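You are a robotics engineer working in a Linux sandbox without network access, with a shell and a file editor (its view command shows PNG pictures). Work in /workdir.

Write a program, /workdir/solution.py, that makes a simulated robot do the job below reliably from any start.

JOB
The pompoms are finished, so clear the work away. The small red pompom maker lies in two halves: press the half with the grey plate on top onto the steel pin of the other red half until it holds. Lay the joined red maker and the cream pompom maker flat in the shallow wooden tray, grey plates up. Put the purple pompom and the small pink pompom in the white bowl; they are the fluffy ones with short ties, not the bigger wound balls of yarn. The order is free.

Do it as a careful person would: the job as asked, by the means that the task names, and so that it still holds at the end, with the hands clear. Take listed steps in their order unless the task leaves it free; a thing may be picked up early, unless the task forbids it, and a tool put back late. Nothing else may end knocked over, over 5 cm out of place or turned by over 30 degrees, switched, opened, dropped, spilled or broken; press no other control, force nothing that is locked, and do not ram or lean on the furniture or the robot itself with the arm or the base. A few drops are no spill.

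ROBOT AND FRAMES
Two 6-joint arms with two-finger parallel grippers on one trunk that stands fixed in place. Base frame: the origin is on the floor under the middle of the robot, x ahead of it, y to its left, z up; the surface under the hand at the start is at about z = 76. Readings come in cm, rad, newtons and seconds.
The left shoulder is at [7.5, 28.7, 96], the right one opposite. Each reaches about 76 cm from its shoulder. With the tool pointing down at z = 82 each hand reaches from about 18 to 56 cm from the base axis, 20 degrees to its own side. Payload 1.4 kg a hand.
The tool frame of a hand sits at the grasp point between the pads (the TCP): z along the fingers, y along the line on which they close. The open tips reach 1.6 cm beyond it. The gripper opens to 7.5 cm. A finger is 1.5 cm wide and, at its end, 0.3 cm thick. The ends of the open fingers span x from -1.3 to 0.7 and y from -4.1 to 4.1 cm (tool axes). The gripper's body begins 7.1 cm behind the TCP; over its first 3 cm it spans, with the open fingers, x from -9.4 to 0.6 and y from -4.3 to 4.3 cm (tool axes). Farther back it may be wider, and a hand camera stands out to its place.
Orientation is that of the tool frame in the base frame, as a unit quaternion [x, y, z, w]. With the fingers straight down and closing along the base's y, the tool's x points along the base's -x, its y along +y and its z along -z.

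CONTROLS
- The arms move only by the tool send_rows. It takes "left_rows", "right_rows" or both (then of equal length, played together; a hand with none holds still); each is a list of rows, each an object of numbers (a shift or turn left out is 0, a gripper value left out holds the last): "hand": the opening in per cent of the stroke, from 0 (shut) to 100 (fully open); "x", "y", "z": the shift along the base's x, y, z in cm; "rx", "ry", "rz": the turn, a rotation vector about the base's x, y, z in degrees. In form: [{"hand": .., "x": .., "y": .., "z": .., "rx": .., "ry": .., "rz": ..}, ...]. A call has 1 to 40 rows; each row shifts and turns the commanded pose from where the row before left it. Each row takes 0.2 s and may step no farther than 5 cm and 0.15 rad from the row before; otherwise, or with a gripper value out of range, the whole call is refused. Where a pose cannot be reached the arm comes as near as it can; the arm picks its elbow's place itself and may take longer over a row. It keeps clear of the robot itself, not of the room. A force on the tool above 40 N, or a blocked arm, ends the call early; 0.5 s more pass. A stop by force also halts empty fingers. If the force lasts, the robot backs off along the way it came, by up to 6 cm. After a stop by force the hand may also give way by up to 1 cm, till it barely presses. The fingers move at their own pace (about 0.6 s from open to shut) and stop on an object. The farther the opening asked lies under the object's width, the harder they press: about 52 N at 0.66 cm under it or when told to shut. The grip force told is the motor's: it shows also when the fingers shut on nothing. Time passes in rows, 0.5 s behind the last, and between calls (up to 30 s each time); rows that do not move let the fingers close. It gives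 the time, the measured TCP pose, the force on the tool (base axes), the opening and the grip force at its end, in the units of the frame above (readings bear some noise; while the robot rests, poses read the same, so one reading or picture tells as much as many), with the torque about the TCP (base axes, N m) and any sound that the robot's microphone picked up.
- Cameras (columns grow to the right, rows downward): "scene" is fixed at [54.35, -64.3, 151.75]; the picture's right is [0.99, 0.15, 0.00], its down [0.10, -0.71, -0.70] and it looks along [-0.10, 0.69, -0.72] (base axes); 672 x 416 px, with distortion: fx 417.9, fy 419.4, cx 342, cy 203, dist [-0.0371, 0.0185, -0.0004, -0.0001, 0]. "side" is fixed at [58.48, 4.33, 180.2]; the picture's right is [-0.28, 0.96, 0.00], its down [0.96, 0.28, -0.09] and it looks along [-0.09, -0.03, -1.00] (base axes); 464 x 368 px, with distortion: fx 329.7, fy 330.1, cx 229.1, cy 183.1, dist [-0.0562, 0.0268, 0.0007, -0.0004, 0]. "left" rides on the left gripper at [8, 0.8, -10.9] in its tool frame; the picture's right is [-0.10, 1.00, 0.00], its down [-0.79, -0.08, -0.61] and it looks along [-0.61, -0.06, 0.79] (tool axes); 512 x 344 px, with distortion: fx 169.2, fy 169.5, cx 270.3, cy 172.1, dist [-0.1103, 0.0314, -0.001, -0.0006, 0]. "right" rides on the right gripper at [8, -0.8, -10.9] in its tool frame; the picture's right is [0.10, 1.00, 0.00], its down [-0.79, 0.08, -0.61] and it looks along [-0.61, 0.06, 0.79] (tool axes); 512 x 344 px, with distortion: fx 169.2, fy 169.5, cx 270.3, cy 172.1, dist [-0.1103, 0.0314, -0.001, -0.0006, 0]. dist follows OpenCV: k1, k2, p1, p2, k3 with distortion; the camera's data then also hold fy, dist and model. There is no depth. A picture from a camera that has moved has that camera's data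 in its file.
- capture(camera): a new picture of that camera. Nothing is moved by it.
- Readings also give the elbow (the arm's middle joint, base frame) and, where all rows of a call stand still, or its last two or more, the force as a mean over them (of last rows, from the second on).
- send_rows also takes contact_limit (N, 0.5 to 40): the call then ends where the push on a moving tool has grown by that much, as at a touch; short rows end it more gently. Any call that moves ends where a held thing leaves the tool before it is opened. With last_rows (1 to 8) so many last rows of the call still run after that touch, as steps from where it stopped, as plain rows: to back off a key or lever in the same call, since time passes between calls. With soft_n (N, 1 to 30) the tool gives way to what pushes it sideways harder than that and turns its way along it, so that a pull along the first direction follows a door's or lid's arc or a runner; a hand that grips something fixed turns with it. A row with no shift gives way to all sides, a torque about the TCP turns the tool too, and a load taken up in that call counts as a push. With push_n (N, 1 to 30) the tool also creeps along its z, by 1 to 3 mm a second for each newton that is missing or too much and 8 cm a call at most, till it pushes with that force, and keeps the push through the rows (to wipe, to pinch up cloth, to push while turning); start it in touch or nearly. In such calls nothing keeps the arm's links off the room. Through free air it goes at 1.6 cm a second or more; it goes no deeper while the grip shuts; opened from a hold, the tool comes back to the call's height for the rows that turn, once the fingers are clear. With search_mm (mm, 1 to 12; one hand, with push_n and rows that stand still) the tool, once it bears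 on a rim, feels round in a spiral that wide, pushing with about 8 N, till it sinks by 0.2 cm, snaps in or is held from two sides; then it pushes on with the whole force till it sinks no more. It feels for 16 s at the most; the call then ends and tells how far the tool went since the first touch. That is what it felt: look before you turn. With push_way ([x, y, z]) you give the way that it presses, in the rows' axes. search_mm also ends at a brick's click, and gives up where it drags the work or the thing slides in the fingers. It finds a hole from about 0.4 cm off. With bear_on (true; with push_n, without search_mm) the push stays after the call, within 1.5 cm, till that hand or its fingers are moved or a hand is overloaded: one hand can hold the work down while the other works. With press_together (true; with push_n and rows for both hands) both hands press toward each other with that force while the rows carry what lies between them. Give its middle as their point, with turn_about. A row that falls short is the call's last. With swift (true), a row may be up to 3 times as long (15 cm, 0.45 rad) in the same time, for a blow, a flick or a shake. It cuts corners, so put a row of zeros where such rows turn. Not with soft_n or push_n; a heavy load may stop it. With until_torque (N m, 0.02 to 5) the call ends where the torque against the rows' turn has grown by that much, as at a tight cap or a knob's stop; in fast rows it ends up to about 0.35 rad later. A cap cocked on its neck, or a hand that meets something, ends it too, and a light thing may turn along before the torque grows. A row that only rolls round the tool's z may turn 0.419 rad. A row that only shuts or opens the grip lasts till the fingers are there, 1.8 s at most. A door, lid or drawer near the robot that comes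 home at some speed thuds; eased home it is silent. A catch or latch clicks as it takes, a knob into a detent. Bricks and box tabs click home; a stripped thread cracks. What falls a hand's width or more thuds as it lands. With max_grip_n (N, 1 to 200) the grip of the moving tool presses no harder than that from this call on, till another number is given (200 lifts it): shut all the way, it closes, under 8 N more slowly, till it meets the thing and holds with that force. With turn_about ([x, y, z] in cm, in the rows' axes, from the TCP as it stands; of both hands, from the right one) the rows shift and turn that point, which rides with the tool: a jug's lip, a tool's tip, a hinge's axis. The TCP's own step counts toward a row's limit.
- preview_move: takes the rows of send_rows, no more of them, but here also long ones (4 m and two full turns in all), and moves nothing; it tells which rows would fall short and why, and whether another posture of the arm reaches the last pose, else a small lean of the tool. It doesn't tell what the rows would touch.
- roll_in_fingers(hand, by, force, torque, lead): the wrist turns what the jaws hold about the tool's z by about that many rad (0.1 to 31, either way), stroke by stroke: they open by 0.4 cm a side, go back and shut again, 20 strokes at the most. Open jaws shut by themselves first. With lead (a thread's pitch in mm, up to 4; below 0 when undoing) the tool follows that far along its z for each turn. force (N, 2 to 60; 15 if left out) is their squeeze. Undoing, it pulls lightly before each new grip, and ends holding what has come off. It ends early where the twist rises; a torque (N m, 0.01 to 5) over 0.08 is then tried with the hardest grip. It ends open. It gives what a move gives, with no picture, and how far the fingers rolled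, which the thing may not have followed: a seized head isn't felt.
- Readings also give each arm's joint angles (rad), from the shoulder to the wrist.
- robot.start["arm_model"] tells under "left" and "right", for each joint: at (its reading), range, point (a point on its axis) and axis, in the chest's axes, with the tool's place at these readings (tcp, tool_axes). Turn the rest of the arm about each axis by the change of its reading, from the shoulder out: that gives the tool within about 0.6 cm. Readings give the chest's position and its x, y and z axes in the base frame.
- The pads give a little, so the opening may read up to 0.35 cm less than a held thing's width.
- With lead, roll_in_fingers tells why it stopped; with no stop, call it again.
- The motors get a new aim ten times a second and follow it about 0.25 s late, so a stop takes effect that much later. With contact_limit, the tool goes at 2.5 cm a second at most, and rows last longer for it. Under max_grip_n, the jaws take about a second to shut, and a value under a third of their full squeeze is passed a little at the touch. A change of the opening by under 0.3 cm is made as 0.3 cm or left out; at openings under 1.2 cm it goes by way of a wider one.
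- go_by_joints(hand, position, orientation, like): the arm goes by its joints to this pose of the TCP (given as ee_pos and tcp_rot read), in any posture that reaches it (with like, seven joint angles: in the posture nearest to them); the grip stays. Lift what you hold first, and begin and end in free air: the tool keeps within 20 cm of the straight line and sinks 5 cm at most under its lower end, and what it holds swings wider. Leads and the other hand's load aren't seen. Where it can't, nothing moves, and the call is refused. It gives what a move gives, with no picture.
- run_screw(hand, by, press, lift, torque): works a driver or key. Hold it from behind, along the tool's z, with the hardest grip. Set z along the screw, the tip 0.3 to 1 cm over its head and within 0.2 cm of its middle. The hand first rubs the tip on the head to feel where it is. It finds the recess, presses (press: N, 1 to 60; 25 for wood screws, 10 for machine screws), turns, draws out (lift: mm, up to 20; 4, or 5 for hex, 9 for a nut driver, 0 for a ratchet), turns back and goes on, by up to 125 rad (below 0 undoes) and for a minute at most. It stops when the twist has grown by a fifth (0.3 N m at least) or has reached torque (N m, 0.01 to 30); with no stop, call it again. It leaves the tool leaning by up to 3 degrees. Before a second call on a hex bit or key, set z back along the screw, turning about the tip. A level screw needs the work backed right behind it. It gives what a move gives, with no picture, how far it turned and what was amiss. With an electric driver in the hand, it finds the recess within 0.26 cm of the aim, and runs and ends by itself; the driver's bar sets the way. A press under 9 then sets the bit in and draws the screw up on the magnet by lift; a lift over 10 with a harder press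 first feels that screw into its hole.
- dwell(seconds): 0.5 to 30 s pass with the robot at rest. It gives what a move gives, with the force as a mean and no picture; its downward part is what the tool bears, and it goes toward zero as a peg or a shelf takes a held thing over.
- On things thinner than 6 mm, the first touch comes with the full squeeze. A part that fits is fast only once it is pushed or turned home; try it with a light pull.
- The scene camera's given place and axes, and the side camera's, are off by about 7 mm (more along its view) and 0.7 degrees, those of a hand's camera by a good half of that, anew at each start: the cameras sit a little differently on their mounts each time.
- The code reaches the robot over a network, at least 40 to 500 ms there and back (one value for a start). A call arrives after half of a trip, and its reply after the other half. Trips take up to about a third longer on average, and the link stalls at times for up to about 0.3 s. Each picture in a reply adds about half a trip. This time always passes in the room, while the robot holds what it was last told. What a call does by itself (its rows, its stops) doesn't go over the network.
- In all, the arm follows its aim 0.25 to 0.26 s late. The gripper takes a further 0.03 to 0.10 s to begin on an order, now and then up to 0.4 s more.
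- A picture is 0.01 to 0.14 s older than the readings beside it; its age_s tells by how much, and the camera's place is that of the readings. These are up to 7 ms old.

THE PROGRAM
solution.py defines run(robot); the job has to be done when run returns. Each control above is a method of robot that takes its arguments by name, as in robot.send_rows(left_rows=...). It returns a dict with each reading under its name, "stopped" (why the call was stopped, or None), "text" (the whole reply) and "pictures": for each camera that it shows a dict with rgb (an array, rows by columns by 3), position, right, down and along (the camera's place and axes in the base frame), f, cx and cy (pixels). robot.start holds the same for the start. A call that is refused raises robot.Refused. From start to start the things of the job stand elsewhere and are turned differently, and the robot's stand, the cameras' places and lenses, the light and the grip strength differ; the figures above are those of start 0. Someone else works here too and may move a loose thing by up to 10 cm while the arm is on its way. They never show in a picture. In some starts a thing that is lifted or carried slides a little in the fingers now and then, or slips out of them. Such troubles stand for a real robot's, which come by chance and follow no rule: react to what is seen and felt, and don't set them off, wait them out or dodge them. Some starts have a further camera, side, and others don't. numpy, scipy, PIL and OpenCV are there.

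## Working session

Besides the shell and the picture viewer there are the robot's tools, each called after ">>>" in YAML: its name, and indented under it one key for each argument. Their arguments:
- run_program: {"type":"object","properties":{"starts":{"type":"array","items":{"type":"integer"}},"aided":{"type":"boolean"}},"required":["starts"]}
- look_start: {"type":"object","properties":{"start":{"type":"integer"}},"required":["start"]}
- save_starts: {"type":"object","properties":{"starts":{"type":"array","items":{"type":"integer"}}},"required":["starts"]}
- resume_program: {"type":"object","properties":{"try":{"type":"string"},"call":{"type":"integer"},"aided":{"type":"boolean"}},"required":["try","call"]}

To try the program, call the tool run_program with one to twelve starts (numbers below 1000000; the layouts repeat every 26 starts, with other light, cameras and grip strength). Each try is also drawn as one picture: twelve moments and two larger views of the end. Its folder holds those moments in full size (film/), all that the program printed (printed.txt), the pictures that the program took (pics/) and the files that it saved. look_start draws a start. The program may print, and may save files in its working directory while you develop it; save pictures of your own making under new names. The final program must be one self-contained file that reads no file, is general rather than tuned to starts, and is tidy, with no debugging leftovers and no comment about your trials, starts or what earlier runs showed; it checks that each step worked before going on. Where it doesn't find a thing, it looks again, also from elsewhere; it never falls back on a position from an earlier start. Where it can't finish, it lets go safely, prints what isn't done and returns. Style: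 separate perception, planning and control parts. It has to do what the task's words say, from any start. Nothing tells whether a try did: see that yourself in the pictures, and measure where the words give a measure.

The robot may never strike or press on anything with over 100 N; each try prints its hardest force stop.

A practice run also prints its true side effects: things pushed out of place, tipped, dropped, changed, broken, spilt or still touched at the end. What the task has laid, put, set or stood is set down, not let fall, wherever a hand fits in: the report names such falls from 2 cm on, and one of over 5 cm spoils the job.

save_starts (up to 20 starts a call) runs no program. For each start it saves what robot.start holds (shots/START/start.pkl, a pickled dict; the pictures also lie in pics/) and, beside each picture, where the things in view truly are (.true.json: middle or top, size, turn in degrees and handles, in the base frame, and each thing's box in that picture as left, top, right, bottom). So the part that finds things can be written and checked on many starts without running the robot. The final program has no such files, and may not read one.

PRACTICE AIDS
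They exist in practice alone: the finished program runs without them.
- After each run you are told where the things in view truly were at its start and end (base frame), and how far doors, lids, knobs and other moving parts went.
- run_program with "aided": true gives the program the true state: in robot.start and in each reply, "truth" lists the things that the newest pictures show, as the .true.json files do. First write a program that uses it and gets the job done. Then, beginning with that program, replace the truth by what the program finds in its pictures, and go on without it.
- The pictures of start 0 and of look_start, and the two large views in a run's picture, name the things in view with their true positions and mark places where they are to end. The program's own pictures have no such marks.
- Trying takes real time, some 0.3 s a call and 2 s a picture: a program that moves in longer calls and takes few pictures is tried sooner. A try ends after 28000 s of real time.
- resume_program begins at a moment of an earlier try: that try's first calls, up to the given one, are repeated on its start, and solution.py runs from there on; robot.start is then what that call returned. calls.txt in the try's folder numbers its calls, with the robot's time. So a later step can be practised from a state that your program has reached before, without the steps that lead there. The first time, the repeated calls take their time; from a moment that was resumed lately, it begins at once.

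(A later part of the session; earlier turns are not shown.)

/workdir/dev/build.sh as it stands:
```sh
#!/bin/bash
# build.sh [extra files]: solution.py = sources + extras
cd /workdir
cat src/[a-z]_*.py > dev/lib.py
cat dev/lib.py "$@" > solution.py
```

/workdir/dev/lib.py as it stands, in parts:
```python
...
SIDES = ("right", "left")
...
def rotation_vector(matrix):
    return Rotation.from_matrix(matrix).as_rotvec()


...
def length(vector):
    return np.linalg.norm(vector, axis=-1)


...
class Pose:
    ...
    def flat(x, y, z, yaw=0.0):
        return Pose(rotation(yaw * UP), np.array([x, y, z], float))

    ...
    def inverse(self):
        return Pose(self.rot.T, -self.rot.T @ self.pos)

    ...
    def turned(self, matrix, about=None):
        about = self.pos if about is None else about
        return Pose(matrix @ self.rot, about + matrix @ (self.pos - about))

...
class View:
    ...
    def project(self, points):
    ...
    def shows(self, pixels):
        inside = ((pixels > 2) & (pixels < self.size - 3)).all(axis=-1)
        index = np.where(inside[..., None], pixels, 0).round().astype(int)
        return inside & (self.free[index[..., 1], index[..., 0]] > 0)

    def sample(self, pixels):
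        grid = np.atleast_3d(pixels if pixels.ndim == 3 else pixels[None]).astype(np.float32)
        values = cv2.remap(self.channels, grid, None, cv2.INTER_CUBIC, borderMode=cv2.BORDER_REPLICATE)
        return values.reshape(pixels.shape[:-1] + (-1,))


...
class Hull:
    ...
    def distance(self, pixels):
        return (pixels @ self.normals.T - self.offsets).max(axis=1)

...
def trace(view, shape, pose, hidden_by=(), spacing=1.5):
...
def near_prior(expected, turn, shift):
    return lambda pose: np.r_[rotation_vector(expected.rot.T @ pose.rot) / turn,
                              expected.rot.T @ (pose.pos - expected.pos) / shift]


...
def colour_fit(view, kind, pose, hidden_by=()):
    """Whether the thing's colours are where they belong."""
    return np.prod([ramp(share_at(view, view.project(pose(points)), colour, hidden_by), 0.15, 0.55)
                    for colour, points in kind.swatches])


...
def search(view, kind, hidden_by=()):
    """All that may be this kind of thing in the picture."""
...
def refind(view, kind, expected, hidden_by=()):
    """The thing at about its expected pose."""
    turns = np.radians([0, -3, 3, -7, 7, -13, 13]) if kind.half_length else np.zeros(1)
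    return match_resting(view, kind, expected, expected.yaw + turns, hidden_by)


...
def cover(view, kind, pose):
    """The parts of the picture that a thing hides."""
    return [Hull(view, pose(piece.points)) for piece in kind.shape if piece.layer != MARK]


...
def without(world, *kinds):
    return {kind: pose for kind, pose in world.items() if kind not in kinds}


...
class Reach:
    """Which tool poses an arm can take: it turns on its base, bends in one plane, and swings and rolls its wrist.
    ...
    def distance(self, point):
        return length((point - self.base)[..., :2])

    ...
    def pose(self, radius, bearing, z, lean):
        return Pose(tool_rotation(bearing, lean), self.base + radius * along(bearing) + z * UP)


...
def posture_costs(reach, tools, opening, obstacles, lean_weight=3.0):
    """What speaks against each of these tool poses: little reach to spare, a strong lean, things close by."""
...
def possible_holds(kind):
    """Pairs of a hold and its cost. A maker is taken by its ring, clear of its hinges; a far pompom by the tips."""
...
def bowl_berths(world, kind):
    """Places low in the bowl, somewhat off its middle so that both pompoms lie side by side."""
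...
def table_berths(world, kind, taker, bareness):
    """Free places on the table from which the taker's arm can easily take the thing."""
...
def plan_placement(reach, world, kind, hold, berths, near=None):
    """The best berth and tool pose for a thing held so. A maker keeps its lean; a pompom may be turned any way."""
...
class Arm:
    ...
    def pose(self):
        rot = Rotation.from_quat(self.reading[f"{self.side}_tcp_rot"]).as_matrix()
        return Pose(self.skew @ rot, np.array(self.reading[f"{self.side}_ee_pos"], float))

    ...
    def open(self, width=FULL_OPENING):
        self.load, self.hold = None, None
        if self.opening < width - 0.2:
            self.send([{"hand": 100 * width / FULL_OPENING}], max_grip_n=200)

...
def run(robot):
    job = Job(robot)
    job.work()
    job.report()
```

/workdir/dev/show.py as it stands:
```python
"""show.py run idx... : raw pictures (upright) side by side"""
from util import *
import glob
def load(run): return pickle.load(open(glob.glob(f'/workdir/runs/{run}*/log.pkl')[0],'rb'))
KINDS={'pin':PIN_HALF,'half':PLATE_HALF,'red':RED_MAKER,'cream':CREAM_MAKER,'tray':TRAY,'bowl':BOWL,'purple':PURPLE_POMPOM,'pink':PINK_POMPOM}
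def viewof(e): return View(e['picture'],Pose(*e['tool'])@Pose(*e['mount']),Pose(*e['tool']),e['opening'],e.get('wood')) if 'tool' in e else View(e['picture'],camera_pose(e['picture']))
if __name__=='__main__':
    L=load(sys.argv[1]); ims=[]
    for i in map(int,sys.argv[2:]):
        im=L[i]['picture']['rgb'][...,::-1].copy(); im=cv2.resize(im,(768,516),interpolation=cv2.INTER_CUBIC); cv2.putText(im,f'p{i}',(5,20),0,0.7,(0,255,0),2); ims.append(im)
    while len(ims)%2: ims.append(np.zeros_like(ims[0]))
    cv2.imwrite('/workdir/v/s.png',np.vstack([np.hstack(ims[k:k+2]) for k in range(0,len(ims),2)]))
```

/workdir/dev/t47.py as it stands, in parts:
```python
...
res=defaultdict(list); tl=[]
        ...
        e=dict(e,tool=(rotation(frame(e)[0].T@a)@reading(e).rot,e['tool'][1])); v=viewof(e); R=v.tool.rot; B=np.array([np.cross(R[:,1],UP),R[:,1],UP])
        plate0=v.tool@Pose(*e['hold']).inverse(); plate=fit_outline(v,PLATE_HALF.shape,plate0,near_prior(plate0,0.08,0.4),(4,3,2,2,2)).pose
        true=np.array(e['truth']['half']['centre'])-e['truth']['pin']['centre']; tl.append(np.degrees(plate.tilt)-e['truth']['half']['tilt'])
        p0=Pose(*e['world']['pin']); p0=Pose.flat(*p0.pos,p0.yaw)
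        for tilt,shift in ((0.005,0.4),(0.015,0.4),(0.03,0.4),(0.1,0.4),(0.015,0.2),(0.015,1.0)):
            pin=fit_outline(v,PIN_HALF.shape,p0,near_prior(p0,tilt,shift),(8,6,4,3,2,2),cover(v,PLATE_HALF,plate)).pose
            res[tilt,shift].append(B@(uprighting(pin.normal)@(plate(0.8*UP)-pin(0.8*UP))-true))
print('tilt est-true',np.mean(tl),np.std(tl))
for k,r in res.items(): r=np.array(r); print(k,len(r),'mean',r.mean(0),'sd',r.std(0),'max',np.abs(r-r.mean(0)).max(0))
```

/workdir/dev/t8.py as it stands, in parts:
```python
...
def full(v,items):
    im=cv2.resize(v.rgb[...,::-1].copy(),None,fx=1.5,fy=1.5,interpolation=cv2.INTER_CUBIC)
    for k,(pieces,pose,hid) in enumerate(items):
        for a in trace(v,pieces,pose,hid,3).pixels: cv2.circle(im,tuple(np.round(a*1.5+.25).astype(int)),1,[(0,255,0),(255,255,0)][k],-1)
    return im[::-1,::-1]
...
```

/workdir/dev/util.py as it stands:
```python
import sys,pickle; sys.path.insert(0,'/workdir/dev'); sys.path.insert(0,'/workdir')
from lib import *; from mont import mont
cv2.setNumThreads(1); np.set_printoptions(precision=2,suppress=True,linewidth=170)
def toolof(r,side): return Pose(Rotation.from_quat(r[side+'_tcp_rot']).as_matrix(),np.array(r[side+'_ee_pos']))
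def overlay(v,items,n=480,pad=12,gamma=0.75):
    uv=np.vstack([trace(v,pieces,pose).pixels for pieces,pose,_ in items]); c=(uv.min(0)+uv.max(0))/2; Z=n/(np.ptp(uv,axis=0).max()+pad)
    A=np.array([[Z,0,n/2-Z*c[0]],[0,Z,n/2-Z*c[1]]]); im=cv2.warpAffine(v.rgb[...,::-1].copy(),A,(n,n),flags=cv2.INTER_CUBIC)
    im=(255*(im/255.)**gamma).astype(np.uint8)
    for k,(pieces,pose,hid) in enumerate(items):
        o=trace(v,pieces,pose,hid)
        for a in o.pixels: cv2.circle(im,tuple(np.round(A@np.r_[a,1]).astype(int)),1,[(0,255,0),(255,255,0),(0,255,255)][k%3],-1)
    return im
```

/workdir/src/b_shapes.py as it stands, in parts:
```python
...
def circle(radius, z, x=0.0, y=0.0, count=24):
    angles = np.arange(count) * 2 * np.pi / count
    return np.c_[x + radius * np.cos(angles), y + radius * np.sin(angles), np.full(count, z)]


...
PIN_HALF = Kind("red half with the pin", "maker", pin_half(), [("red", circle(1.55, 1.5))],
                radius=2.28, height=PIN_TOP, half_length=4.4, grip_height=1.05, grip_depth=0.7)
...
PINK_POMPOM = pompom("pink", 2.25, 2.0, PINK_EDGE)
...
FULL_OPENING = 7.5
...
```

```bash
cd /workdir/dev; python3 - <<'EOF'
s=open('t47.py').read()
s=s.replace("near_prior(plate0,0.08,0.4),(4,3,2,2,2)","near_prior(plate0,0.2,1.0),(4,3,2,2,2,2)")
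s=s.replace("((0.005,0.4),(0.015,0.4),(0.03,0.4),(0.1,0.4),(0.015,0.2),(0.015,1.0))","((0.015,0.4),(0.03,0.4),(0.015,2.0),(0.03,2.0),(0.1,2.0))")
s=s.replace("print('tilt est","        print(run[14:],j,'lean %.0f'%np.degrees(np.arccos(-R[2,2])),'tilt %.1f/%d'%(np.degrees(plate.tilt),e['truth']['half']['tilt']),res[0.03,2.0][-1],B@true) if length(res[0.03,2.0][-1][:2])>0.15 else 0\nprint('tilt est")
open('t47.py','w').write(s)
EOF
python3 t47.py
```

```text
017_start10 6 lean 19 tilt 2.1/1 [-0.17 -0.03  0.  ] [0.39 0.29 3.  ]
017_start10 8 lean 20 tilt 2.8/2 [-0.15 -0.07  0.03] [0.3  0.08 3.1 ]
017_start10 11 lean 25 tilt 1.6/1 [-0.28 -0.05  0.07] [0.39 0.28 2.8 ]
017_start18 7 lean 0 tilt 1.7/3 [-0.14 -0.12  0.06] [-0.19  0.29  3.2 ]
017_start20 10 lean 4 tilt 2.9/3 [ 0.07 -0.16 -0.25] [0.17 0.18 3.3 ]
018_start10 11 lean 25 tilt 2.2/2 [-0.33 -0.02  0.11] [0.58 0.54 3.4 ]
018_start22 6 lean 5 tilt 4.8/6 [ 0.24  0.03 -0.49] [0.02 0.13 3.6 ]
018_start22 7 lean 4 tilt 3.9/6 [ 0.18  0.   -0.22] [-0.3  -0.06  3.4 ]
020_start30 16 lean 2 tilt 3.6/3 [-0.17 -0.01 -0.05] [-0.21 -0.19  3.2 ]
020_start37 6 lean 1 tilt 2.8/5 [ 0.07  0.13 -0.3 ] [0.09 0.39 3.  ]
tilt est-true -0.943971553175538 1.3854695368407721
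(0.015, 0.4) 59 mean [ 0.04 -0.03 -0.31] sd [0.1  0.07 0.15] max [0.35 0.17 0.4 ]
(0.03, 0.4) 59 mean [ 0.04 -0.02 -0.31] sd [0.1  0.06 0.15] max [0.33 0.16 0.38]
(0.015, 2.0) 59 mean [-0.02 -0.03 -0.15] sd [0.09 0.07 0.14] max [0.32 0.16 0.31]
(0.03, 2.0) 59 mean [-0.02 -0.02 -0.15] sd [0.09 0.06 0.15] max [0.31 0.16 0.34]
(0.1, 2.0) 59 mean [ 0.01 -0.   -0.17] sd [0.11 0.06 0.16] max [0.31 0.19 0.36]
```

```bash
cd /workdir; awk '$1>=108 && $1<=136 || $1>=168 && $1<=193' runs/020_start37/moves.txt | cut -c1-150 | awk 'NR%2==1'; echo; awk '$1>=186 && $1<=204' runs/020_start33/moves.txt | cut -c1-160; grep -n "#19[0-9]\|#20[0-9]" runs/020_start33/trace.txt | cut -c1-250
```

```text
108 r lower<thread pos [ 38.72 -10.07  79.93] lag [0.11 0.14 0.5 ] [ 0.4 -0.4  0. ] F [-0.7, -0.4, 1.3] w 4.5 58.4 t 128.2
110 r lower<thread pos [ 38.56 -10.1   79.52] lag [0.08 0.17 0.49] [ 0.2 -0.4  0.2] F [-5.9, -4.2, 3.0] w 4.5 57.4 t 130.3
112 r lower<thread pos [ 38.69 -10.16  79.46] lag [0.27 0.18 0.83] [ 0.1 -0.9  0.2] F [1.9, 1.4, 2.4] w 4.5 58.4 t 132.3
114 r lower<thread pos [ 38.73 -10.25  79.35] lag [0.47 0.11 1.12] [-0.1 -1.4  0.3] F [2.5, 1.6, 5.6] w 4.5 58.1 t 134.3
116 r lower<thread pos [ 38.72 -10.24  79.27] lag [0.46 0.12 1.44] [-0.1 -1.4  0.1] F [2.9, 2.2, 6.0] w 4.5 58.7 t 136.4
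118 r lower<thread pos [ 38.67 -10.23  79.21] lag [0.41 0.13 1.78] [-0.1 -1.4  0.1] F [-4.5, -2.7, 8.3] w 4.5 57.9 t 138.6
120 r press_down<join pos [ 38.68 -10.21  79.12] lag [0.43 0.14 2.69] [ 0.1 -1.5 -0.2] F [-0.4, 0.1, 11.0] w 4.5 58.7 t 140.6
122 r press_down<join pos [ 38.71 -10.22  79.07] lag [0.47 0.16 3.64] [ 0.2 -1.7 -0.4] F [1.2, 1.5, 15.1] w 4.5 58.4 t 142.7
124 r press_down<join pos [ 38.74 -10.24  78.92] lag [0.55 0.16 4.49] [-0.1 -1.6 -0.7] F [-1.9, -0.7, 18.7] w 4.5 57.9 t 144.7
126 r press_down<join pos [ 38.76 -10.26  78.84] lag [0.64 0.15 5.41] [-0.4 -1.5 -1.1] F [1.3, 2.1, 24.1] w 4.5 58.4 t 146.9
128 r press_down<join pos [ 38.68 -10.21  78.76] lag [0.67 0.19 6.33] [-0.7 -1.4 -1.4] F [1.7, 1.0, 26.4] w 4.5 58.4 t 149.0
130 r press_down<join pos [ 38.62 -10.31  78.62] lag [0.66 0.09 7.19] [-1.  -1.1 -1.7] F [-1.6, -0.2, 31.0] w 4.5 57.9 t 151.0
132 r press_down<join pos [ 38.51 -10.37  78.19] lag [ 0.36 -0.11  7.76] [-1.8 -0.4 -2.1] F [-1.7, -0.4, 33.9] w 4.5 58.2 t 153.0
134 r relax<press_down pos [ 38.64 -10.34  79.2 ] lag [ 0.18 -0.02  1.12] [ 0.2 -0.6 -0.3] F [-5.1, -2.6, 2.8] w 4.5 57.8 t 156.3
136 r open pos [ 38.63 -10.32  79.32] lag [-0.01  0.02  0.12] [-0.1  0.1 -0. ] F [-2.1, -1.3, 0.7] w 5.8 0.0 t 158.5
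169 r lower<press_home pos [ 38.95 -10.16  80.84] lag [0.32 0.11 1.2 ] [ 0.3 -1.2  0. ] F [-0.5, -0.1, 3.8] w 0.0 44.6 t 209.8
171 r lower<press_home pos [ 39.03 -10.16  80.77] lag [0.4  0.11 1.73] [ 0.2 -1.2 -0.1] F [0.1, -0.1, 6.4] w 0.0 45.0 t 211.9
173 r press_down<press_home pos [ 39.12 -10.16  80.67] lag [0.52 0.09 2.63] [ 0.1 -1.7  0. ] F [-1.6, -1.5, 10.4] w 0.0 44.2 t 213.9
175 r press_down<press_home pos [ 39.21 -10.18  80.57] lag [0.77 0.1  3.53] [-0.2 -2.3 -0.1] F [-1.3, -0.7, 13.7] w 0.0 44.1 t 215.9
177 r press_down<press_home pos [ 39.23 -10.12  80.5 ] lag [1.05 0.13 4.46] [-0.5 -3.1 -0.3] F [2.2, 1.0, 18.4] w 0.0 44.8 t 217.9
179 r press_down<press_home pos [ 39.29 -10.2   80.4 ] lag [1.42 0.06 5.36] [-0.7 -3.6 -0.4] F [-1.8, -0.4, 22.4] w 0.0 44.6 t 220.0
181 r press_down<press_home pos [ 39.29 -10.18  80.31] lag [1.7  0.15 6.27] [-0.8 -4.3 -0.4] F [0.6, 0.7, 26.6] w 0.0 44.4 t 222.2
183 r press_down<press_home pos [ 40.29 -10.12  77.41] lag [4.2  0.25 4.37] [-0.  -9.2  0.3] F [0.8, -2.9, 18.2] w 0.0 44.2 t 224.7
185 r press_down<press_home pos [ 40.11 -10.11  77.28] lag [5.75 0.38 5.24] [  0.2 -12.3   1. ] F [2.9, -2.2, 21.8] w 0.0 44.3 t 226.7
187 r press_down<press_home pos [ 39.95 -10.09  77.12] lag [7.   0.48 6.08] [  0.3 -14.8   1.6] F [5.2, -3.1, 26.4] w 0.0 44.7 t 228.8
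189 r press_down<press_home pos [ 39.78 -10.12  76.65] lag [8.06 0.54 6.61] [ -0.3 -16.8   2.1] F [8.1, -1.7, 29.4] w 0.0 44.4 t 230.8
191 r press_down<press_home pos [ 39.76 -10.05  76.58] lag [9.09 0.7  7.54] [ -0.6 -18.9   2.6] F [10.0, -2.1, 35.1] w 0.0 44.5 t 232.8
193 r rise<press_home pos [ 39.89 -10.47  85.81] lag [ 0.13 -0.42 -0.49] [-1.1  0.6 -0.6] F [0.4, -1.2, -1.7] w 0.0 44.6 t 238.3

186 l lower<put pos [30.33 30.26 81.59] lag [0.15 0.07 0.28] [ 0.2 -0.4  0.2] F [0.6, 0.4, 1.3] w 4.5 59.0 t 275.6
187 l lower<put pos [30.29 30.23 80.76] lag [0.15 0.08 0.25] [ 0.3 -0.2  0.2] F [-0.3, 1.1, 1.6] w 4.5 59.1 t 276.6
188 l lower<put pos [30.32 30.14 80.21] lag [0.21 0.01 0.27] [ 0.3 -0.4  0. ] F [-0.3, 1.3, 3.3] w 4.5 59.0 t 277.7
190 l lower<put pos [30.24 30.17 79.85] lag [0.17 0.01 0.21] [ 0.3 -0.4 -0.1] F [0.4, 0.3, 2.1] w 4.5 59.1 t 279.6
191 l lower<put pos [30.2  30.12 79.59] lag [ 0.13 -0.05  0.25] [ 0.3 -0.5 -0.1] F [-0.2, 1.2, 1.8] w 4.5 58.7 t 280.6
192 l lower<put pos [30.21 30.16 79.27] lag [ 0.12 -0.05  0.23] [ 0.3 -0.5 -0.2] F [0.2, -0.7, 0.5] w 4.5 59.2 t 281.7
193 l lower<put pos [30.25 30.19 78.96] lag [ 0.15 -0.03  0.22] [ 0.3 -0.6 -0.2] F [0.2, 0.1, 0.7] w 4.5 58.9 t 282.7
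194 l lower<put pos [30.04 30.19 78.58] lag [-0.06 -0.03  0.14] [0.4 0.  0.1] F [-1.5, 1.1, 1.5] w 4.5 58.7 t 283.8
195 l lower<put pos [30.06 30.24 78.55] lag [-0.14  0.02  0.41] [0.4 0.3 0.3] F [0.2, -0.5, 6.3] w 4.5 59.7 t 284.8
196 l lower<put pos [30.05 30.2  78.53] lag [-0.23 -0.    0.69] [0.5 0.5 0.4] F [-2.8, 0.0, 11.7] w 4.5 59.5 t 285.8
197 l lower<put pos [30.06 30.23 78.48] lag [-0.32  0.03  0.94] [0.7 0.6 0.6] F [-5.2, 0.1, 17.4] w 4.5 58.8 t 287.1
198 l lower<put pos [30.1  30.27 78.42] lag [-0.28  0.07  1.18] [0.8 0.7 0.7] F [-5.8, -0.8, 18.9] w 4.5 59.0 t 288.2
199 l lower<put pos [30.12 30.29 78.37] lag [-0.26  0.09  1.43] [0.9 0.6 0.6] F [-6.6, -0.2, 20.8] w 4.5 59.4 t 289.2
201 r relax<recover pos [ 24.01 -46.64  97.66] lag [ 0.08 -0.04 -0.23] [ 0.   0.2 -0.2] F [-1.5, 0.8, -1.2] w 7.48 0.0 t 291.4
201 r open pos [ 24.01 -46.64  97.66] lag [ 0.08 -0.04 -0.23] [ 0.   0.2 -0.2] F [-1.5, 0.8, -1.2] w 7.48 0.0 t 291.4
203 l travel<carry pos [29.75 -5.51 80.38] lag [ 0.14 -0.15  0.09] [-0.5 -0.3 -0.1] F [-1.0, 1.9, 1.1] w 4.5 58.8 t 299.9
42:   #200 TEXT ['stopped in row 1 (left hand): the force on the tool passed its limit at 40 N (the readings are from after the stop); the commanded pose is now the measured one']
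43:   #200 SETBACK the left arm was stopped: stopped in row 1 (left hand): the force on the tool passed its limit at 40 N (the readings are from after the stop); the commanded pose is now the measured one
44:   #204 place [30. -6. 76.] cost 0.9 lean 0
```

```bash
cd /workdir; grep -n "ERRAND\|SETBACK\|SURVEY" runs/020_start28/trace.txt | cut -c1-230 | sed -n 1,24p; echo; grep -n "ERRAND\|SETBACK\|TEXT\|NONE\|grasp\|place" runs/020_start36/trace.txt | cut -c1-260 | head -40
```

```text
1:#4 p1 SURVEY tray:[34.   6.3] bowl:[ 57. -29.]e0.9 half:[ 36.7 -21.4]e0.9 pin:[ 31.9 -12.5]e1.1 cream:[51.5 -4.9] purple:[ 60.3 -10.9]e0.9 pink:[47.8  9. ]e1.1 {'scene': [0.0, 0.0], 'side': [0.0, 0.0]}
2:ERRAND half ('half', 'direct')
24:#94 p13 SURVEY tray:[33.5  7.4] bowl:[ 57.6 -28.1]e0.2 cream:[52. -4.] purple:[ 60.9 -10. ]e0.2 pink:[48.3 10. ]e0.0 {'scene': [-0.5, -0.6], 'side': [0.6, 0.9]}
25:ERRAND cream ('cream', 'direct')
37:#153 p21 SURVEY tray:[33.4  7.4] bowl:[ 57.6 -28.1]e0.2 purple:[ 60.9 -10. ]e0.2 pink:[48.3 10. ]e0.0 {'scene': [-0.5, -0.6], 'side': [0.6, 0.9]}
38:ERRAND purple ('purple', 'direct')
50:#213 p29 SURVEY tray:[33.5  7.4] bowl:[ 57.6 -28. ]e0.2 pink:[48.3 10. ]e0.0 {'scene': [-0.5, -0.6], 'side': [0.6, 0.9]}
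51:ERRAND pink None
52:   #213 SETBACK the pink pompom is out of reach
53:#217 p31 SURVEY tray:[33.5  7.4] bowl:[ 57.6 -28. ]e0.2 pink:[48.3 10. ]e0.1 {'scene': [-0.5, -0.6], 'side': [0.6, 0.9]}
54:ERRAND pink None
55:   #217 SETBACK the pink pompom is out of reach
56:#221 p33 SURVEY tray:[33.4  7.4] bowl:[ 57.6 -28. ]e0.2 pink:[48.3 10. ]e0.0 {'scene': [-0.5, -0.6], 'side': [0.6, 0.9]}
57:ERRAND pink None
58:   #221 SETBACK the pink pompom is out of reach
59:#225 p35 SURVEY tray:[33.4  7.4] bowl:[ 57.6 -28. ]e0.2 pink:[48.3 10. ]e0.0 {'scene': [-0.5, -0.6], 'side': [0.6, 0.9]}
60:ERRAND pink None
61:   #225 SETBACK the pink pompom is out of reach
62:#229 p37 SURVEY tray:[33.5  7.4] bowl:[ 57.6 -28. ]e0.2 pink:[48.3 10. ]e0.0 {'scene': [-0.5, -0.6], 'side': [0.6, 0.9]}
63:ERRAND pink None
64:   #229 SETBACK the pink pompom is out of reach
65:#233 p39 SURVEY tray:[33.4  7.4] bowl:[ 57.6 -28. ]e0.2 pink:[48.3 10. ]e0.0 {'scene': [-0.5, -0.6], 'side': [0.6, 0.9]}
66:ERRAND pink None
67:   #233 SETBACK the pink pompom is out of reach

2:ERRAND half ('pin', 'relay')
4:   #6 grasp right lean 20 az -2
5:   #11 p3 see pin NONE
6:   #13 p4 see pin NONE
7:   #13 SETBACK the red half with the pin is not where it was seen
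9:ERRAND half ('pin', 'relay')
11:   #21 grasp right lean 20 az 18
12:   #26 p8 see pin NONE
13:   #28 p9 see pin NONE
14:   #28 SETBACK the red half with the pin is not where it was seen
16:ERRAND half ('pin', 'relay')
18:   #36 grasp right lean 20 az -23
22:   #57 place [39. -6. 76.] cost 1.1 lean 19
25:ERRAND half ('half', 'direct')
27:   #82 grasp right lean 0 az -91
33:   #101 place [38.75 -5.66 78.08] cost 0.5 lean 0
39:   #141 TEXT ['heard: snap']
44:   #148 place [30. -3. 76.] cost 0.5 lean 2
47:ERRAND red ('red', 'direct')
49:   #174 grasp left lean 0 az -54
55:   #201 place [38.6  25.5  75.74] cost 0.1 lean 0
61:ERRAND cream ('cream', 'direct')
63:   #229 grasp left lean 35 az -63
70:   #258 place [29.82 17.81 75.84] cost 1.1 lean 34
71:   #260 TEXT ["left hand out of reach, approached as far as the arm can: row 1 (row 1: the arm would meet the robot's body; short by 0.7 cm and 0.0 rad)"]
73:   #260 SETBACK the left arm has fallen short
74:   #263 TEXT ["left hand out of reach, approached as far as the arm can: row 15 (row 15: the arm would meet the robot's body; short by 1.4 cm and 0.0 rad)"]
76:   #264 SETBACK the left arm has fallen short
77:   #265 TEXT ["left hand out of reach, approached as far as the arm can: row 1 (row 1: the arm would meet the robot's body; short by 0.5 cm and 0.0 rad)"]
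79:   #266 SETBACK the left arm has fallen short
81:ERRAND cream ('cream', 'direct')
83:   #276 grasp left lean 0 az -46
90:   #301 place [29.67 17.52 76.07] cost 0.2 lean 3
97:ERRAND purple ('purple', 'direct')
101:   #333 grasp right lean 50 az 15
105:   #364 place [ 71.18 -23.77  76.69] cost 8.5 lean 50
111:ERRAND pink ('pink', 'direct')
113:   #396 grasp right lean 46 az 45
118:   #425 place [ 65.91 -25.21  78.83] cost 11.0 lean 41
```

```bash
cd /workdir/dev; cat t22.py | head -50; python3 - <<'EOF'
from show import *
L=load('020_start28'); S=pickle.load(open('/workdir/shots/2/start.pkl','rb'))
e=[x for x in L[:30] if 'world' in x][-1]; W={KINDS[k]:Pose(*p) for k,p in e['world'].items()}
for k,p in W.items(): print(k.name,p.pos,np.degrees(p.yaw).round())
R={s:Reach(S,s) for s in SIDES}
for pitch in (-0.07,-0.035,0,0.035,0.07):
    for r in R.values(): r.pitches=[pitch]
    holds,hc=zip(*possible_holds(PINK_POMPOM)); tools=[W[PINK_POMPOM]@h for h in holds]
    for s,r in R.items():
        c=posture_costs(r,tools,FULL_OPENING,without(W,PINK_POMPOM))+np.array(hc); i=c.argmin()
        pl=plan_placement(r,W,PINK_POMPOM,holds[i],bowl_berths(W,PINK_POMPOM)); t=plan_placement(r,W,PINK_POMPOM,holds[i],table_berths(W,PINK_POMPOM,R['right'],lambda p:1.0))
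        print(pitch,s,'take %.1f'%c.min(),'bowl %.1f'%pl.cost,'table %.1f'%t.cost,t.berth and t.berth.pos)
EOF
```

```text
from util import *
import time
from t5 import world_of
SH={PIN_HALF:'pin',PLATE_HALF:'half',RED_MAKER:'red',CREAM_MAKER:'cream',PURPLE_POMPOM:'purple',PINK_POMPOM:'pink'}
def one(s):
    st=pickle.load(open(f'/workdir/shots/{s}/start.pkl','rb')); reaches={side:Reach(st,side) for side in SIDES}; W=world_of(s); out=[]; t0=time.time()
    lean=lambda x:np.degrees(np.arccos(-x.rot[2,2])); bare=lambda p:1.0
    for kind in [PLATE_HALF,CREAM_MAKER,PURPLE_POMPOM,PINK_POMPOM]:
        for n in range(3):
            e=choose_errand(reaches,W,kind,bare,[])
            if e is None: out.append('NONE '+SH[kind]); break
            t=e.plan(reaches,W); p=plan_placement(reaches[t.side],W,e.kind,t.hold,e.berths(W))
            sl=lambda x:reaches[t.side].slack(*stack([x]))[0]
            txt=f'{SH[e.kind]}{"~" if e.taker else ""} {t.side[0]}{t.cost:4.1f} l{lean(t.hold):.0f}/{lean(p.tool):.0f} s{sl(W[e.kind]@t.hold):.1f}/{sl(p.tool):.1f}'
            if kind.form=='pompom' and not e.taker: txt+=f' z{p.berth.pos[2]-76:.1f}'
            out.append(txt); W[e.kind]=p.berth
            if kind.form=='pompom' and not e.taker: W[kind]=Pose.flat(*p.berth.pos[:2],rest_height(W,kind,p.berth.pos))
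            if e.kind is PLATE_HALF and not e.taker:
                hold=Pose.flat(0,0,JOINED_LIFT)@t.hold; W.pop(PLATE_HALF); W[RED_MAKER]=W.pop(PIN_HALF)
                o=choose_onward(reaches,t.side,W,RED_MAKER,hold,bare); p=plan_placement(reaches[t.side],W,RED_MAKER,hold,o.berths(W)); W[RED_MAKER]=p.berth
                out.append(f'red{"~" if o.taker else ""} {p.cost:.1f}')
                if o.taker:
                    e2=choose_errand(reaches,W,RED_MAKER,bare,[]); t=e2.plan(reaches,W); W[RED_MAKER]=t.berth; out.append(f'red{"~" if e2.taker else ""} {t.side[0]}{t.cost:.1f}')
            if not e.taker: break
    return f'{s:2d} '+' | '.join(out)+f' {time.time()-t0:.0f}s'
if __name__=='__main__':
    from multiprocessing import Pool
    print('\n'.join(Pool(2).map(one,range(26))))
wooden tray [33.45  7.44 76.  ] 170.0
white bowl [ 57.73 -28.34  75.55] 0.0
cream maker [40.25  6.46 76.05] -129.0
purple pompom [ 59.55 -29.44  77.53] -45.0
pink pompom [48.31  9.97 76.  ] 0.0
red maker [27.66  8.89 76.39] -39.0
-0.07 right take inf bowl 7.4 table 0.8 [39. -9. 76.]
-0.07 left take inf bowl inf table 1.2 [39. -9. 76.]
-0.035 right take inf bowl 7.4 table 0.8 [39. -9. 76.]
-0.035 left take inf bowl inf table 1.2 [39. -9. 76.]
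0 right take inf bowl 7.4 table 0.8 [39. -9. 76.]
0 left take inf bowl inf table 1.1 [36. -9. 76.]
0.035 right take inf bowl 7.4 table 0.8 [39. -9. 76.]
0.035 left take inf bowl inf table 0.9 [39. -9. 76.]
0.07 right take inf bowl 7.4 table 0.8 [39. -9. 76.]
0.07 left take inf bowl inf table 0.8 [39. -9. 76.]
```

```bash
cd /workdir/dev; python3 - <<'EOF'
from show import *
import json,glob
L=load('020_start28')
for f in glob.glob('/workdir/shots/2/pics/*side*.true.json')+glob.glob('/workdir/shots/2/*side*.true.json'):
    for t in json.load(open(f)) if isinstance(json.load(open(f)),list) else json.load(open(f))['things']:
        if 'tray' in t['name'] or t['name']=='pompom': print({k:v for k,v in t.items() if k!='box'})
ims=[]
for i in (28,29):
    v=viewof(L[i]); c=v.project(np.array([44,9,77.])); Z=5 if i==29 else 4
    A=np.array([[Z,0,350-Z*c[0]],[0,Z,300-Z*c[1]]]); ims.append(cv2.warpAffine(v.rgb[...,::-1].copy(),A,(700,600),flags=cv2.INTER_CUBIC))
cv2.imwrite('/workdir/v/s.png',np.hstack(ims))
EOF
```

```text
{'name': 'wooden tray', 'top': [32.1, 7.7, 76.3], 'size': [24.4, 15.4], 'yaw': -10.0}
{'name': 'pompom', 'centre': [60.9, -10.2, 78.6], 'corners': [[63.9, -9.3, 78.6], [60.0, -6.9, 78.8], [57.6, -9.4, 79.1], [62.2, -13.2, 77.9]], 'top_z': 81.6}
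{'name': 'pompom', 'centre': [48.3, 10.0, 78.0], 'corners': [[50.2, 11.5, 77.5], [47.3, 12.1, 78.0], [46.1, 9.1, 77.5], [49.3, 7.7, 78.0]], 'top_z': 80.0}
{'name': 'wooden tray', 'centre': [32.1, 7.7, 77.5], 'size': [26.0, 17.0, 3.0], 'yaw': -10.0, 'tilt': 0, 'foot_top_z': [76.0, 79.0]}
```

View /workdir/v/s.png

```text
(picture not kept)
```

```bash
cd /workdir/dev; ./build.sh dev/trace.py; sed -n 1,22p ../runs/020_start36/trace.txt | cut -c1-200; awk '$1>=256 && $1<=266' ../runs/020_start36/moves.txt | cut -c1-120;  python3 - <<'EOF'
from show import *
L=load('020_start36')
for i in (2,3,4,8,9):
    e=L[i]; v=viewof(e); x=Pose(*e['world']['pin']); s=refind(v,PIN_HALF,x); raw=s.pose.turned(s.turn.T,v.tool.pos)
    print(i,'%.2f'%s.score,s.pose.pos,np.degrees(rotation_vector(s.turn)),'share %.2f'%s.seen_share,'colour',colour_fit(v,PIN_HALF,raw),'expected',x.pos,e['truth'].get('pin',{}).get('centre'),v.wood)
for i,e in enumerate(L):
    if e.get('load')=='cream': print(i,e['tool'][1],e['tool'][0][:,2],e['tool'][0][:,0])
EOF
python3 show.py 020_start36 2 3 4 8
```

```text
#3 p1 SURVEY tray:[31.3 20.1]e3.1 bowl:[ 67.2 -23. ]e1.0 half:[ 40.5 -16.3]e0.8 pin:[52.5 -9.8]e0.9 cream:[56.4  1.6] purple:[65.1 -4.6]e1.0 pink:[52.8 15.5]e0.7 {'scene': [0.0, 0.0], 'side': [0.0, 0.
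ERRAND half ('pin', 'relay')
   #6 p2 see pin 0.77 s1.0 [ 53.2  -11.28  75.59] d [ 0.7 -1.5 -0.4] tilt [ 0.6 -3.6] err [ 0.1 -0.8]
   #6 grasp right lean 20 az -2
   #11 p3 see pin NONE
   #13 p4 see pin NONE
   #13 SETBACK the red half with the pin is not where it was seen
#18 p6 SURVEY tray:[32.1 18.7]e3.5 bowl:[ 68.1 -24.4]e0.7 half:[ 41.3 -17.7]e0.8 pin:[ 53.3 -11.2]e0.7 cream:[57.3  0.2] purple:[66.  -5.9]e0.7 pink:[53.7 14.1]e1.0 {'scene': [0.0, 0.0], 'side': [0.8,
ERRAND half ('pin', 'relay')
   #21 p7 see pin 0.76 s1.0 [ 53.08 -10.62  75.8 ] d [-0.2  0.6 -0.2] tilt [ 2.1 -0.4] err [-0.  -0.1]
   #21 grasp right lean 20 az 18
   #26 p8 see pin NONE
   #28 p9 see pin NONE
   #28 SETBACK the red half with the pin is not where it was seen
#33 p11 SURVEY tray:[32.2 18.9]e3.2 bowl:[ 68.  -24.3]e0.6 half:[ 41.2 -17.6]e0.7 pin:[ 53.2 -11.1]e0.7 cream:[57.2  0.3] purple:[65.9 -5.9]e0.7 pink:[53.6 14.2]e0.9 {'scene': [0.0, 0.0], 'side': [0.7
ERRAND half ('pin', 'relay')
   #36 p12 see pin 0.83 s1.0 [ 53.56 -11.35  75.91] d [ 0.3 -0.2 -0.1] tilt [-1.2 -1.1] err [ 0.5 -0.8]
   #36 grasp right lean 20 az -23
   #41 p13 see pin 0.75 s1.0 [ 53.5  -11.36  75.76] d [-0.1 -0.  -0.2] tilt [1.  0.6] err [ 0.4 -0.9]
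   #53 shut w 4.49 F 50.9
   #55 p14 hold pin [ 0.12 -0.03  2.12] d [ 0.11 -0.08  0.23] turn [ 1.9 -1.6 -1.1]
   #57 place [39. -6. 76.] cost 1.1 lean 19
257 l travel<carry pos [29.02 17.41 82.  ] lag [-0.23 -0.1  -0.14] [0.7 0.2 0.3] F [1.5, -2.4, -1.5] w 6.53 51.0 t 360.8
259 l approach<put pos [29.29 17.67 81.96] lag [-0.18 -0.09 -0.18] [0.7 0.2 0.4] F [1.2, -2.3, -0.8] w 6.53 50.9 t 363.4
261 r relax<recover pos [ 23.93 -46.36  98.51] lag [-0.02  0.16  0.16] [0.1 0.2 0.1] F [-1.3, -1.6, 0.1] w 7.49 0.0 t 36
261 r open pos [ 23.93 -46.36  98.51] lag [-0.02  0.16  0.16] [0.1 0.2 0.1] F [-1.3, -1.6, 0.1] w 7.49 0.0 t 365.0
2 0.79 [ 53.55 -11.31  75.27] [ 0.44 -3.98  0.  ] share 1.00 colour 1.0 expected [52.5  -9.83 76.  ] [53.1, -10.5, 76.8] [139.84 117.59  93.6 ]
3 0.19 [ 53.67 -11.4   75.41] [-0.36 -1.57  0.  ] share 1.00 colour 0.28610453 expected [ 53.2  -11.28  75.59] [53.1, -10.5, 76.8] [130.16 109.37  87.45]
4 0.39 [ 53.58 -11.55  75.74] [-0.38 -2.63  0.  ] share 1.00 colour 0.65679085 expected [ 53.2  -11.28  75.59] [53.1, -10.5, 76.8] [132.73 111.47  88.8 ]
8 0.00 [ 53.51 -10.99  75.41] [-1.88 -1.2   0.  ] share 1.00 colour 0.0 expected [ 53.08 -10.62  75.8 ] [53.1, -10.5, 76.8] [126.84 106.34  84.8 ]
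9 0.00 [ 53.68 -11.27  75.81] [ 0.18 -3.04  0.  ] share 1.00 colour 0.0 expected [ 53.08 -10.62  75.8 ] [53.1, -10.5, 76.8] [136.63 114.7   91.66]
43 [56.36  1.9  79.74] [ 0.24 -0.49 -0.84] [-0.41  0.73 -0.55]
44 [27.2  14.82 82.8 ] [ 0.55  0.09 -0.83] [-0.82 -0.14 -0.56]
45 [29.02 17.41 82.  ] [ 0.55  0.08 -0.83] [-0.82 -0.1  -0.56]
46 [29.3  17.76 81.9 ] [ 0.55  0.08 -0.83] [-0.82 -0.11 -0.56]
51 [30.46 -1.08 80.08] [-0.02  0.02 -1.  ] [-0.7   0.72  0.03]
52 [27.31 15.27 83.3 ] [ 0.   -0.01 -1.  ] [-0.65  0.76 -0.01]
53 [29.13 17.85 82.78] [-0.  0. -1.] [-0.64  0.77  0.  ]
54 [29.29 18.25 79.55] [-0.02  0.05 -1.  ] [-0.59  0.8   0.06]
```

View /workdir/v/s.png

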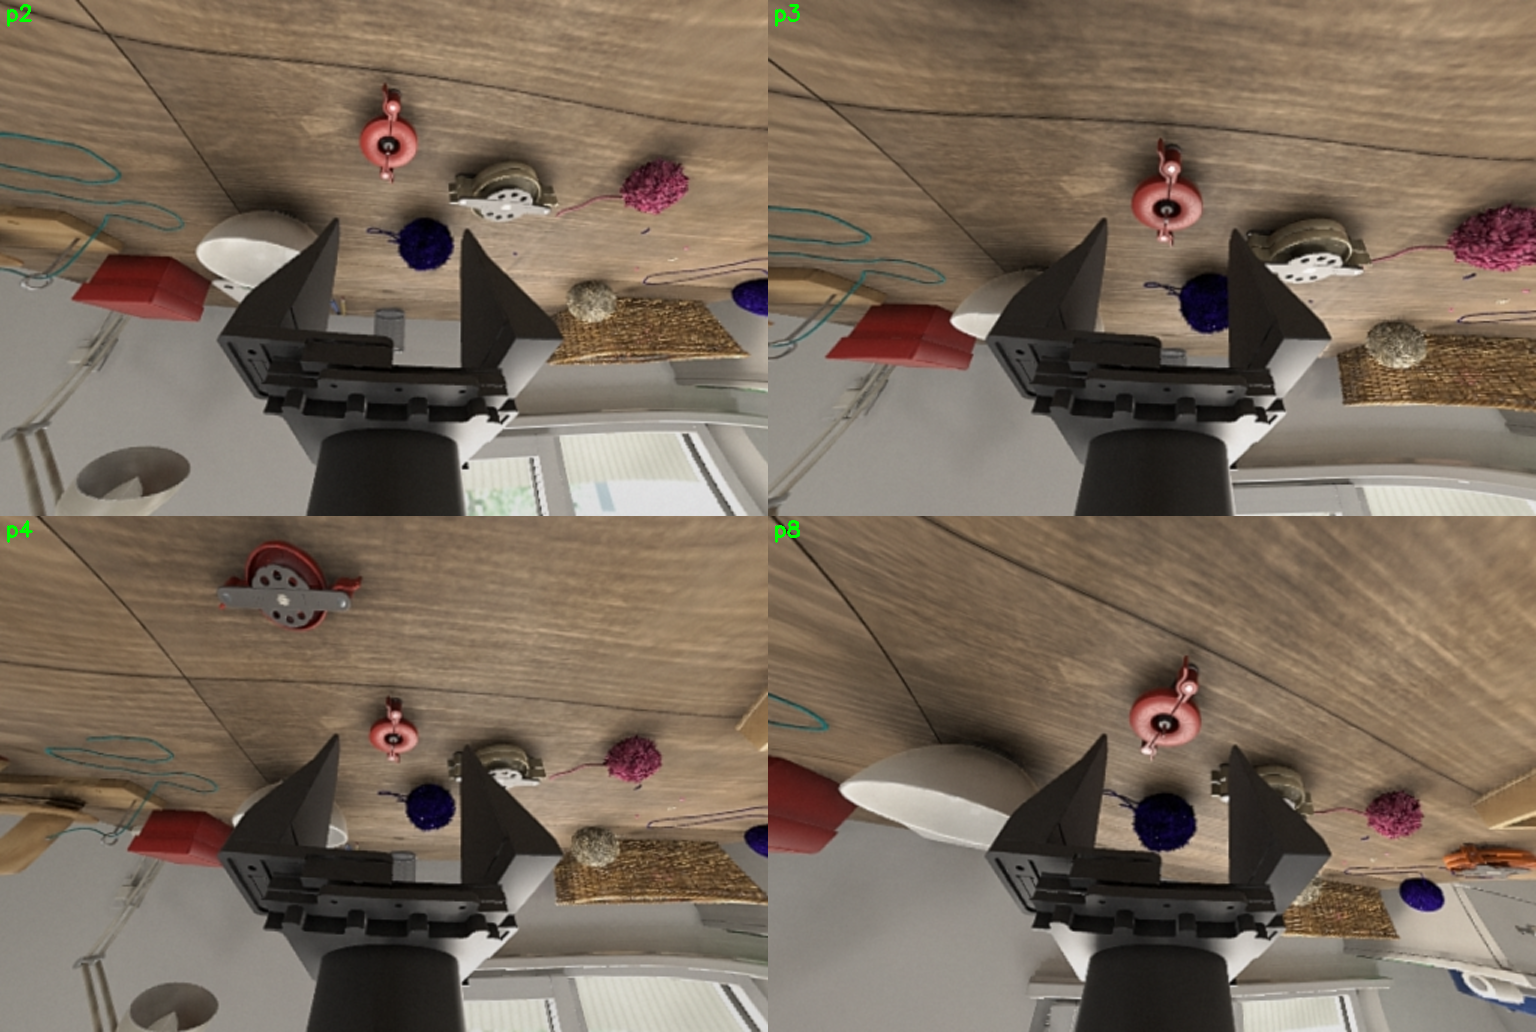

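```bash
cd /workdir/dev; cat > t48.py <<'EOF'
from show import *
import glob,re
def vals(v,pts,hid=()):
    px=v.project(pts); ok=v.shows(px)
    for h in hid: ok&=h.distance(px)>1
    c=v.sample(px[ok]); return np.c_[c[:,0],c[:,1:3]/(np.abs(c[:,:1])+0.15)]
pin=[];pink=[]
for key,i,kind,pos,e in pickle.load(open('/tmp/levelled.pkl','rb')):
    if kind!='pin': continue
    v=viewof(e); hid=cover(v,KINDS[e['load']],v.tool@Pose(*e['hold']).inverse()) if e.get('load') else ()
    s=refind(v,PIN_HALF,Pose.flat(*pos,Pose(*e['world']['pin']).yaw),hid); pin.append(vals(v,s.pose.turned(s.turn.T,v.tool.pos)(circle(1.55,1.5)),hid))
L=load('020_start36'); gl=[]
for i in (3,4,8,9):
    v=viewof(L[i]); s=refind(v,PIN_HALF,Pose(*L[i]['world']['pin'])); gl.append(vals(v,s.pose.turned(s.turn.T,v.tool.pos)(circle(1.55,1.5))))
for run in glob.glob('/workdir/runs/020*'):
    L=pickle.load(open(run+'/log.pkl','rb'))
    for l in open(run+'/trace.txt'):
        m=re.search(r'p(\d+) see pink (0\S+) s(\S+) \[(.*?)\]',l)
        if m: v=viewof(L[int(m[1])]); pink.append(vals(v,Pose.flat(*np.array(m[4].split(),float))(circle(1.3,2.0))))
im=np.full((500,1300,3),255,np.uint8)
for pts,col in ((pink,(255,0,255)),(pin,(0,0,255)),(gl,(0,160,0))):
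    for b,r,bl in np.vstack(pts):
        cv2.circle(im,(int(30+r*400),int(400-bl*500)),1,col,-1); cv2.circle(im,(int(700+b*280),int(300-(bl-0.3*r)*700)),1,col,-1)
for b in (0,0.5,1,1.5,2): cv2.line(im,(int(700+b*280),0),(int(700+b*280),500),(200,200,200),1)
for y in (0,0.04,0.12,0.2): cv2.line(im,(700,int(300-y*700)),(1300,int(300-y*700)),(200,200,200),1)
for r in (0,0.1,0.3,1): cv2.line(im,(int(30+r*400),0),(int(30+r*400),500),(200,200,200),1)
for y in (0,0.2,0.4): cv2.line(im,(0,int(400-y*500)),(650,int(400-y*500)),(200,200,200),1)
cv2.imwrite('/workdir/v/s.png',im)
EOF
python3 t48.py
```

```text
(no output)
```

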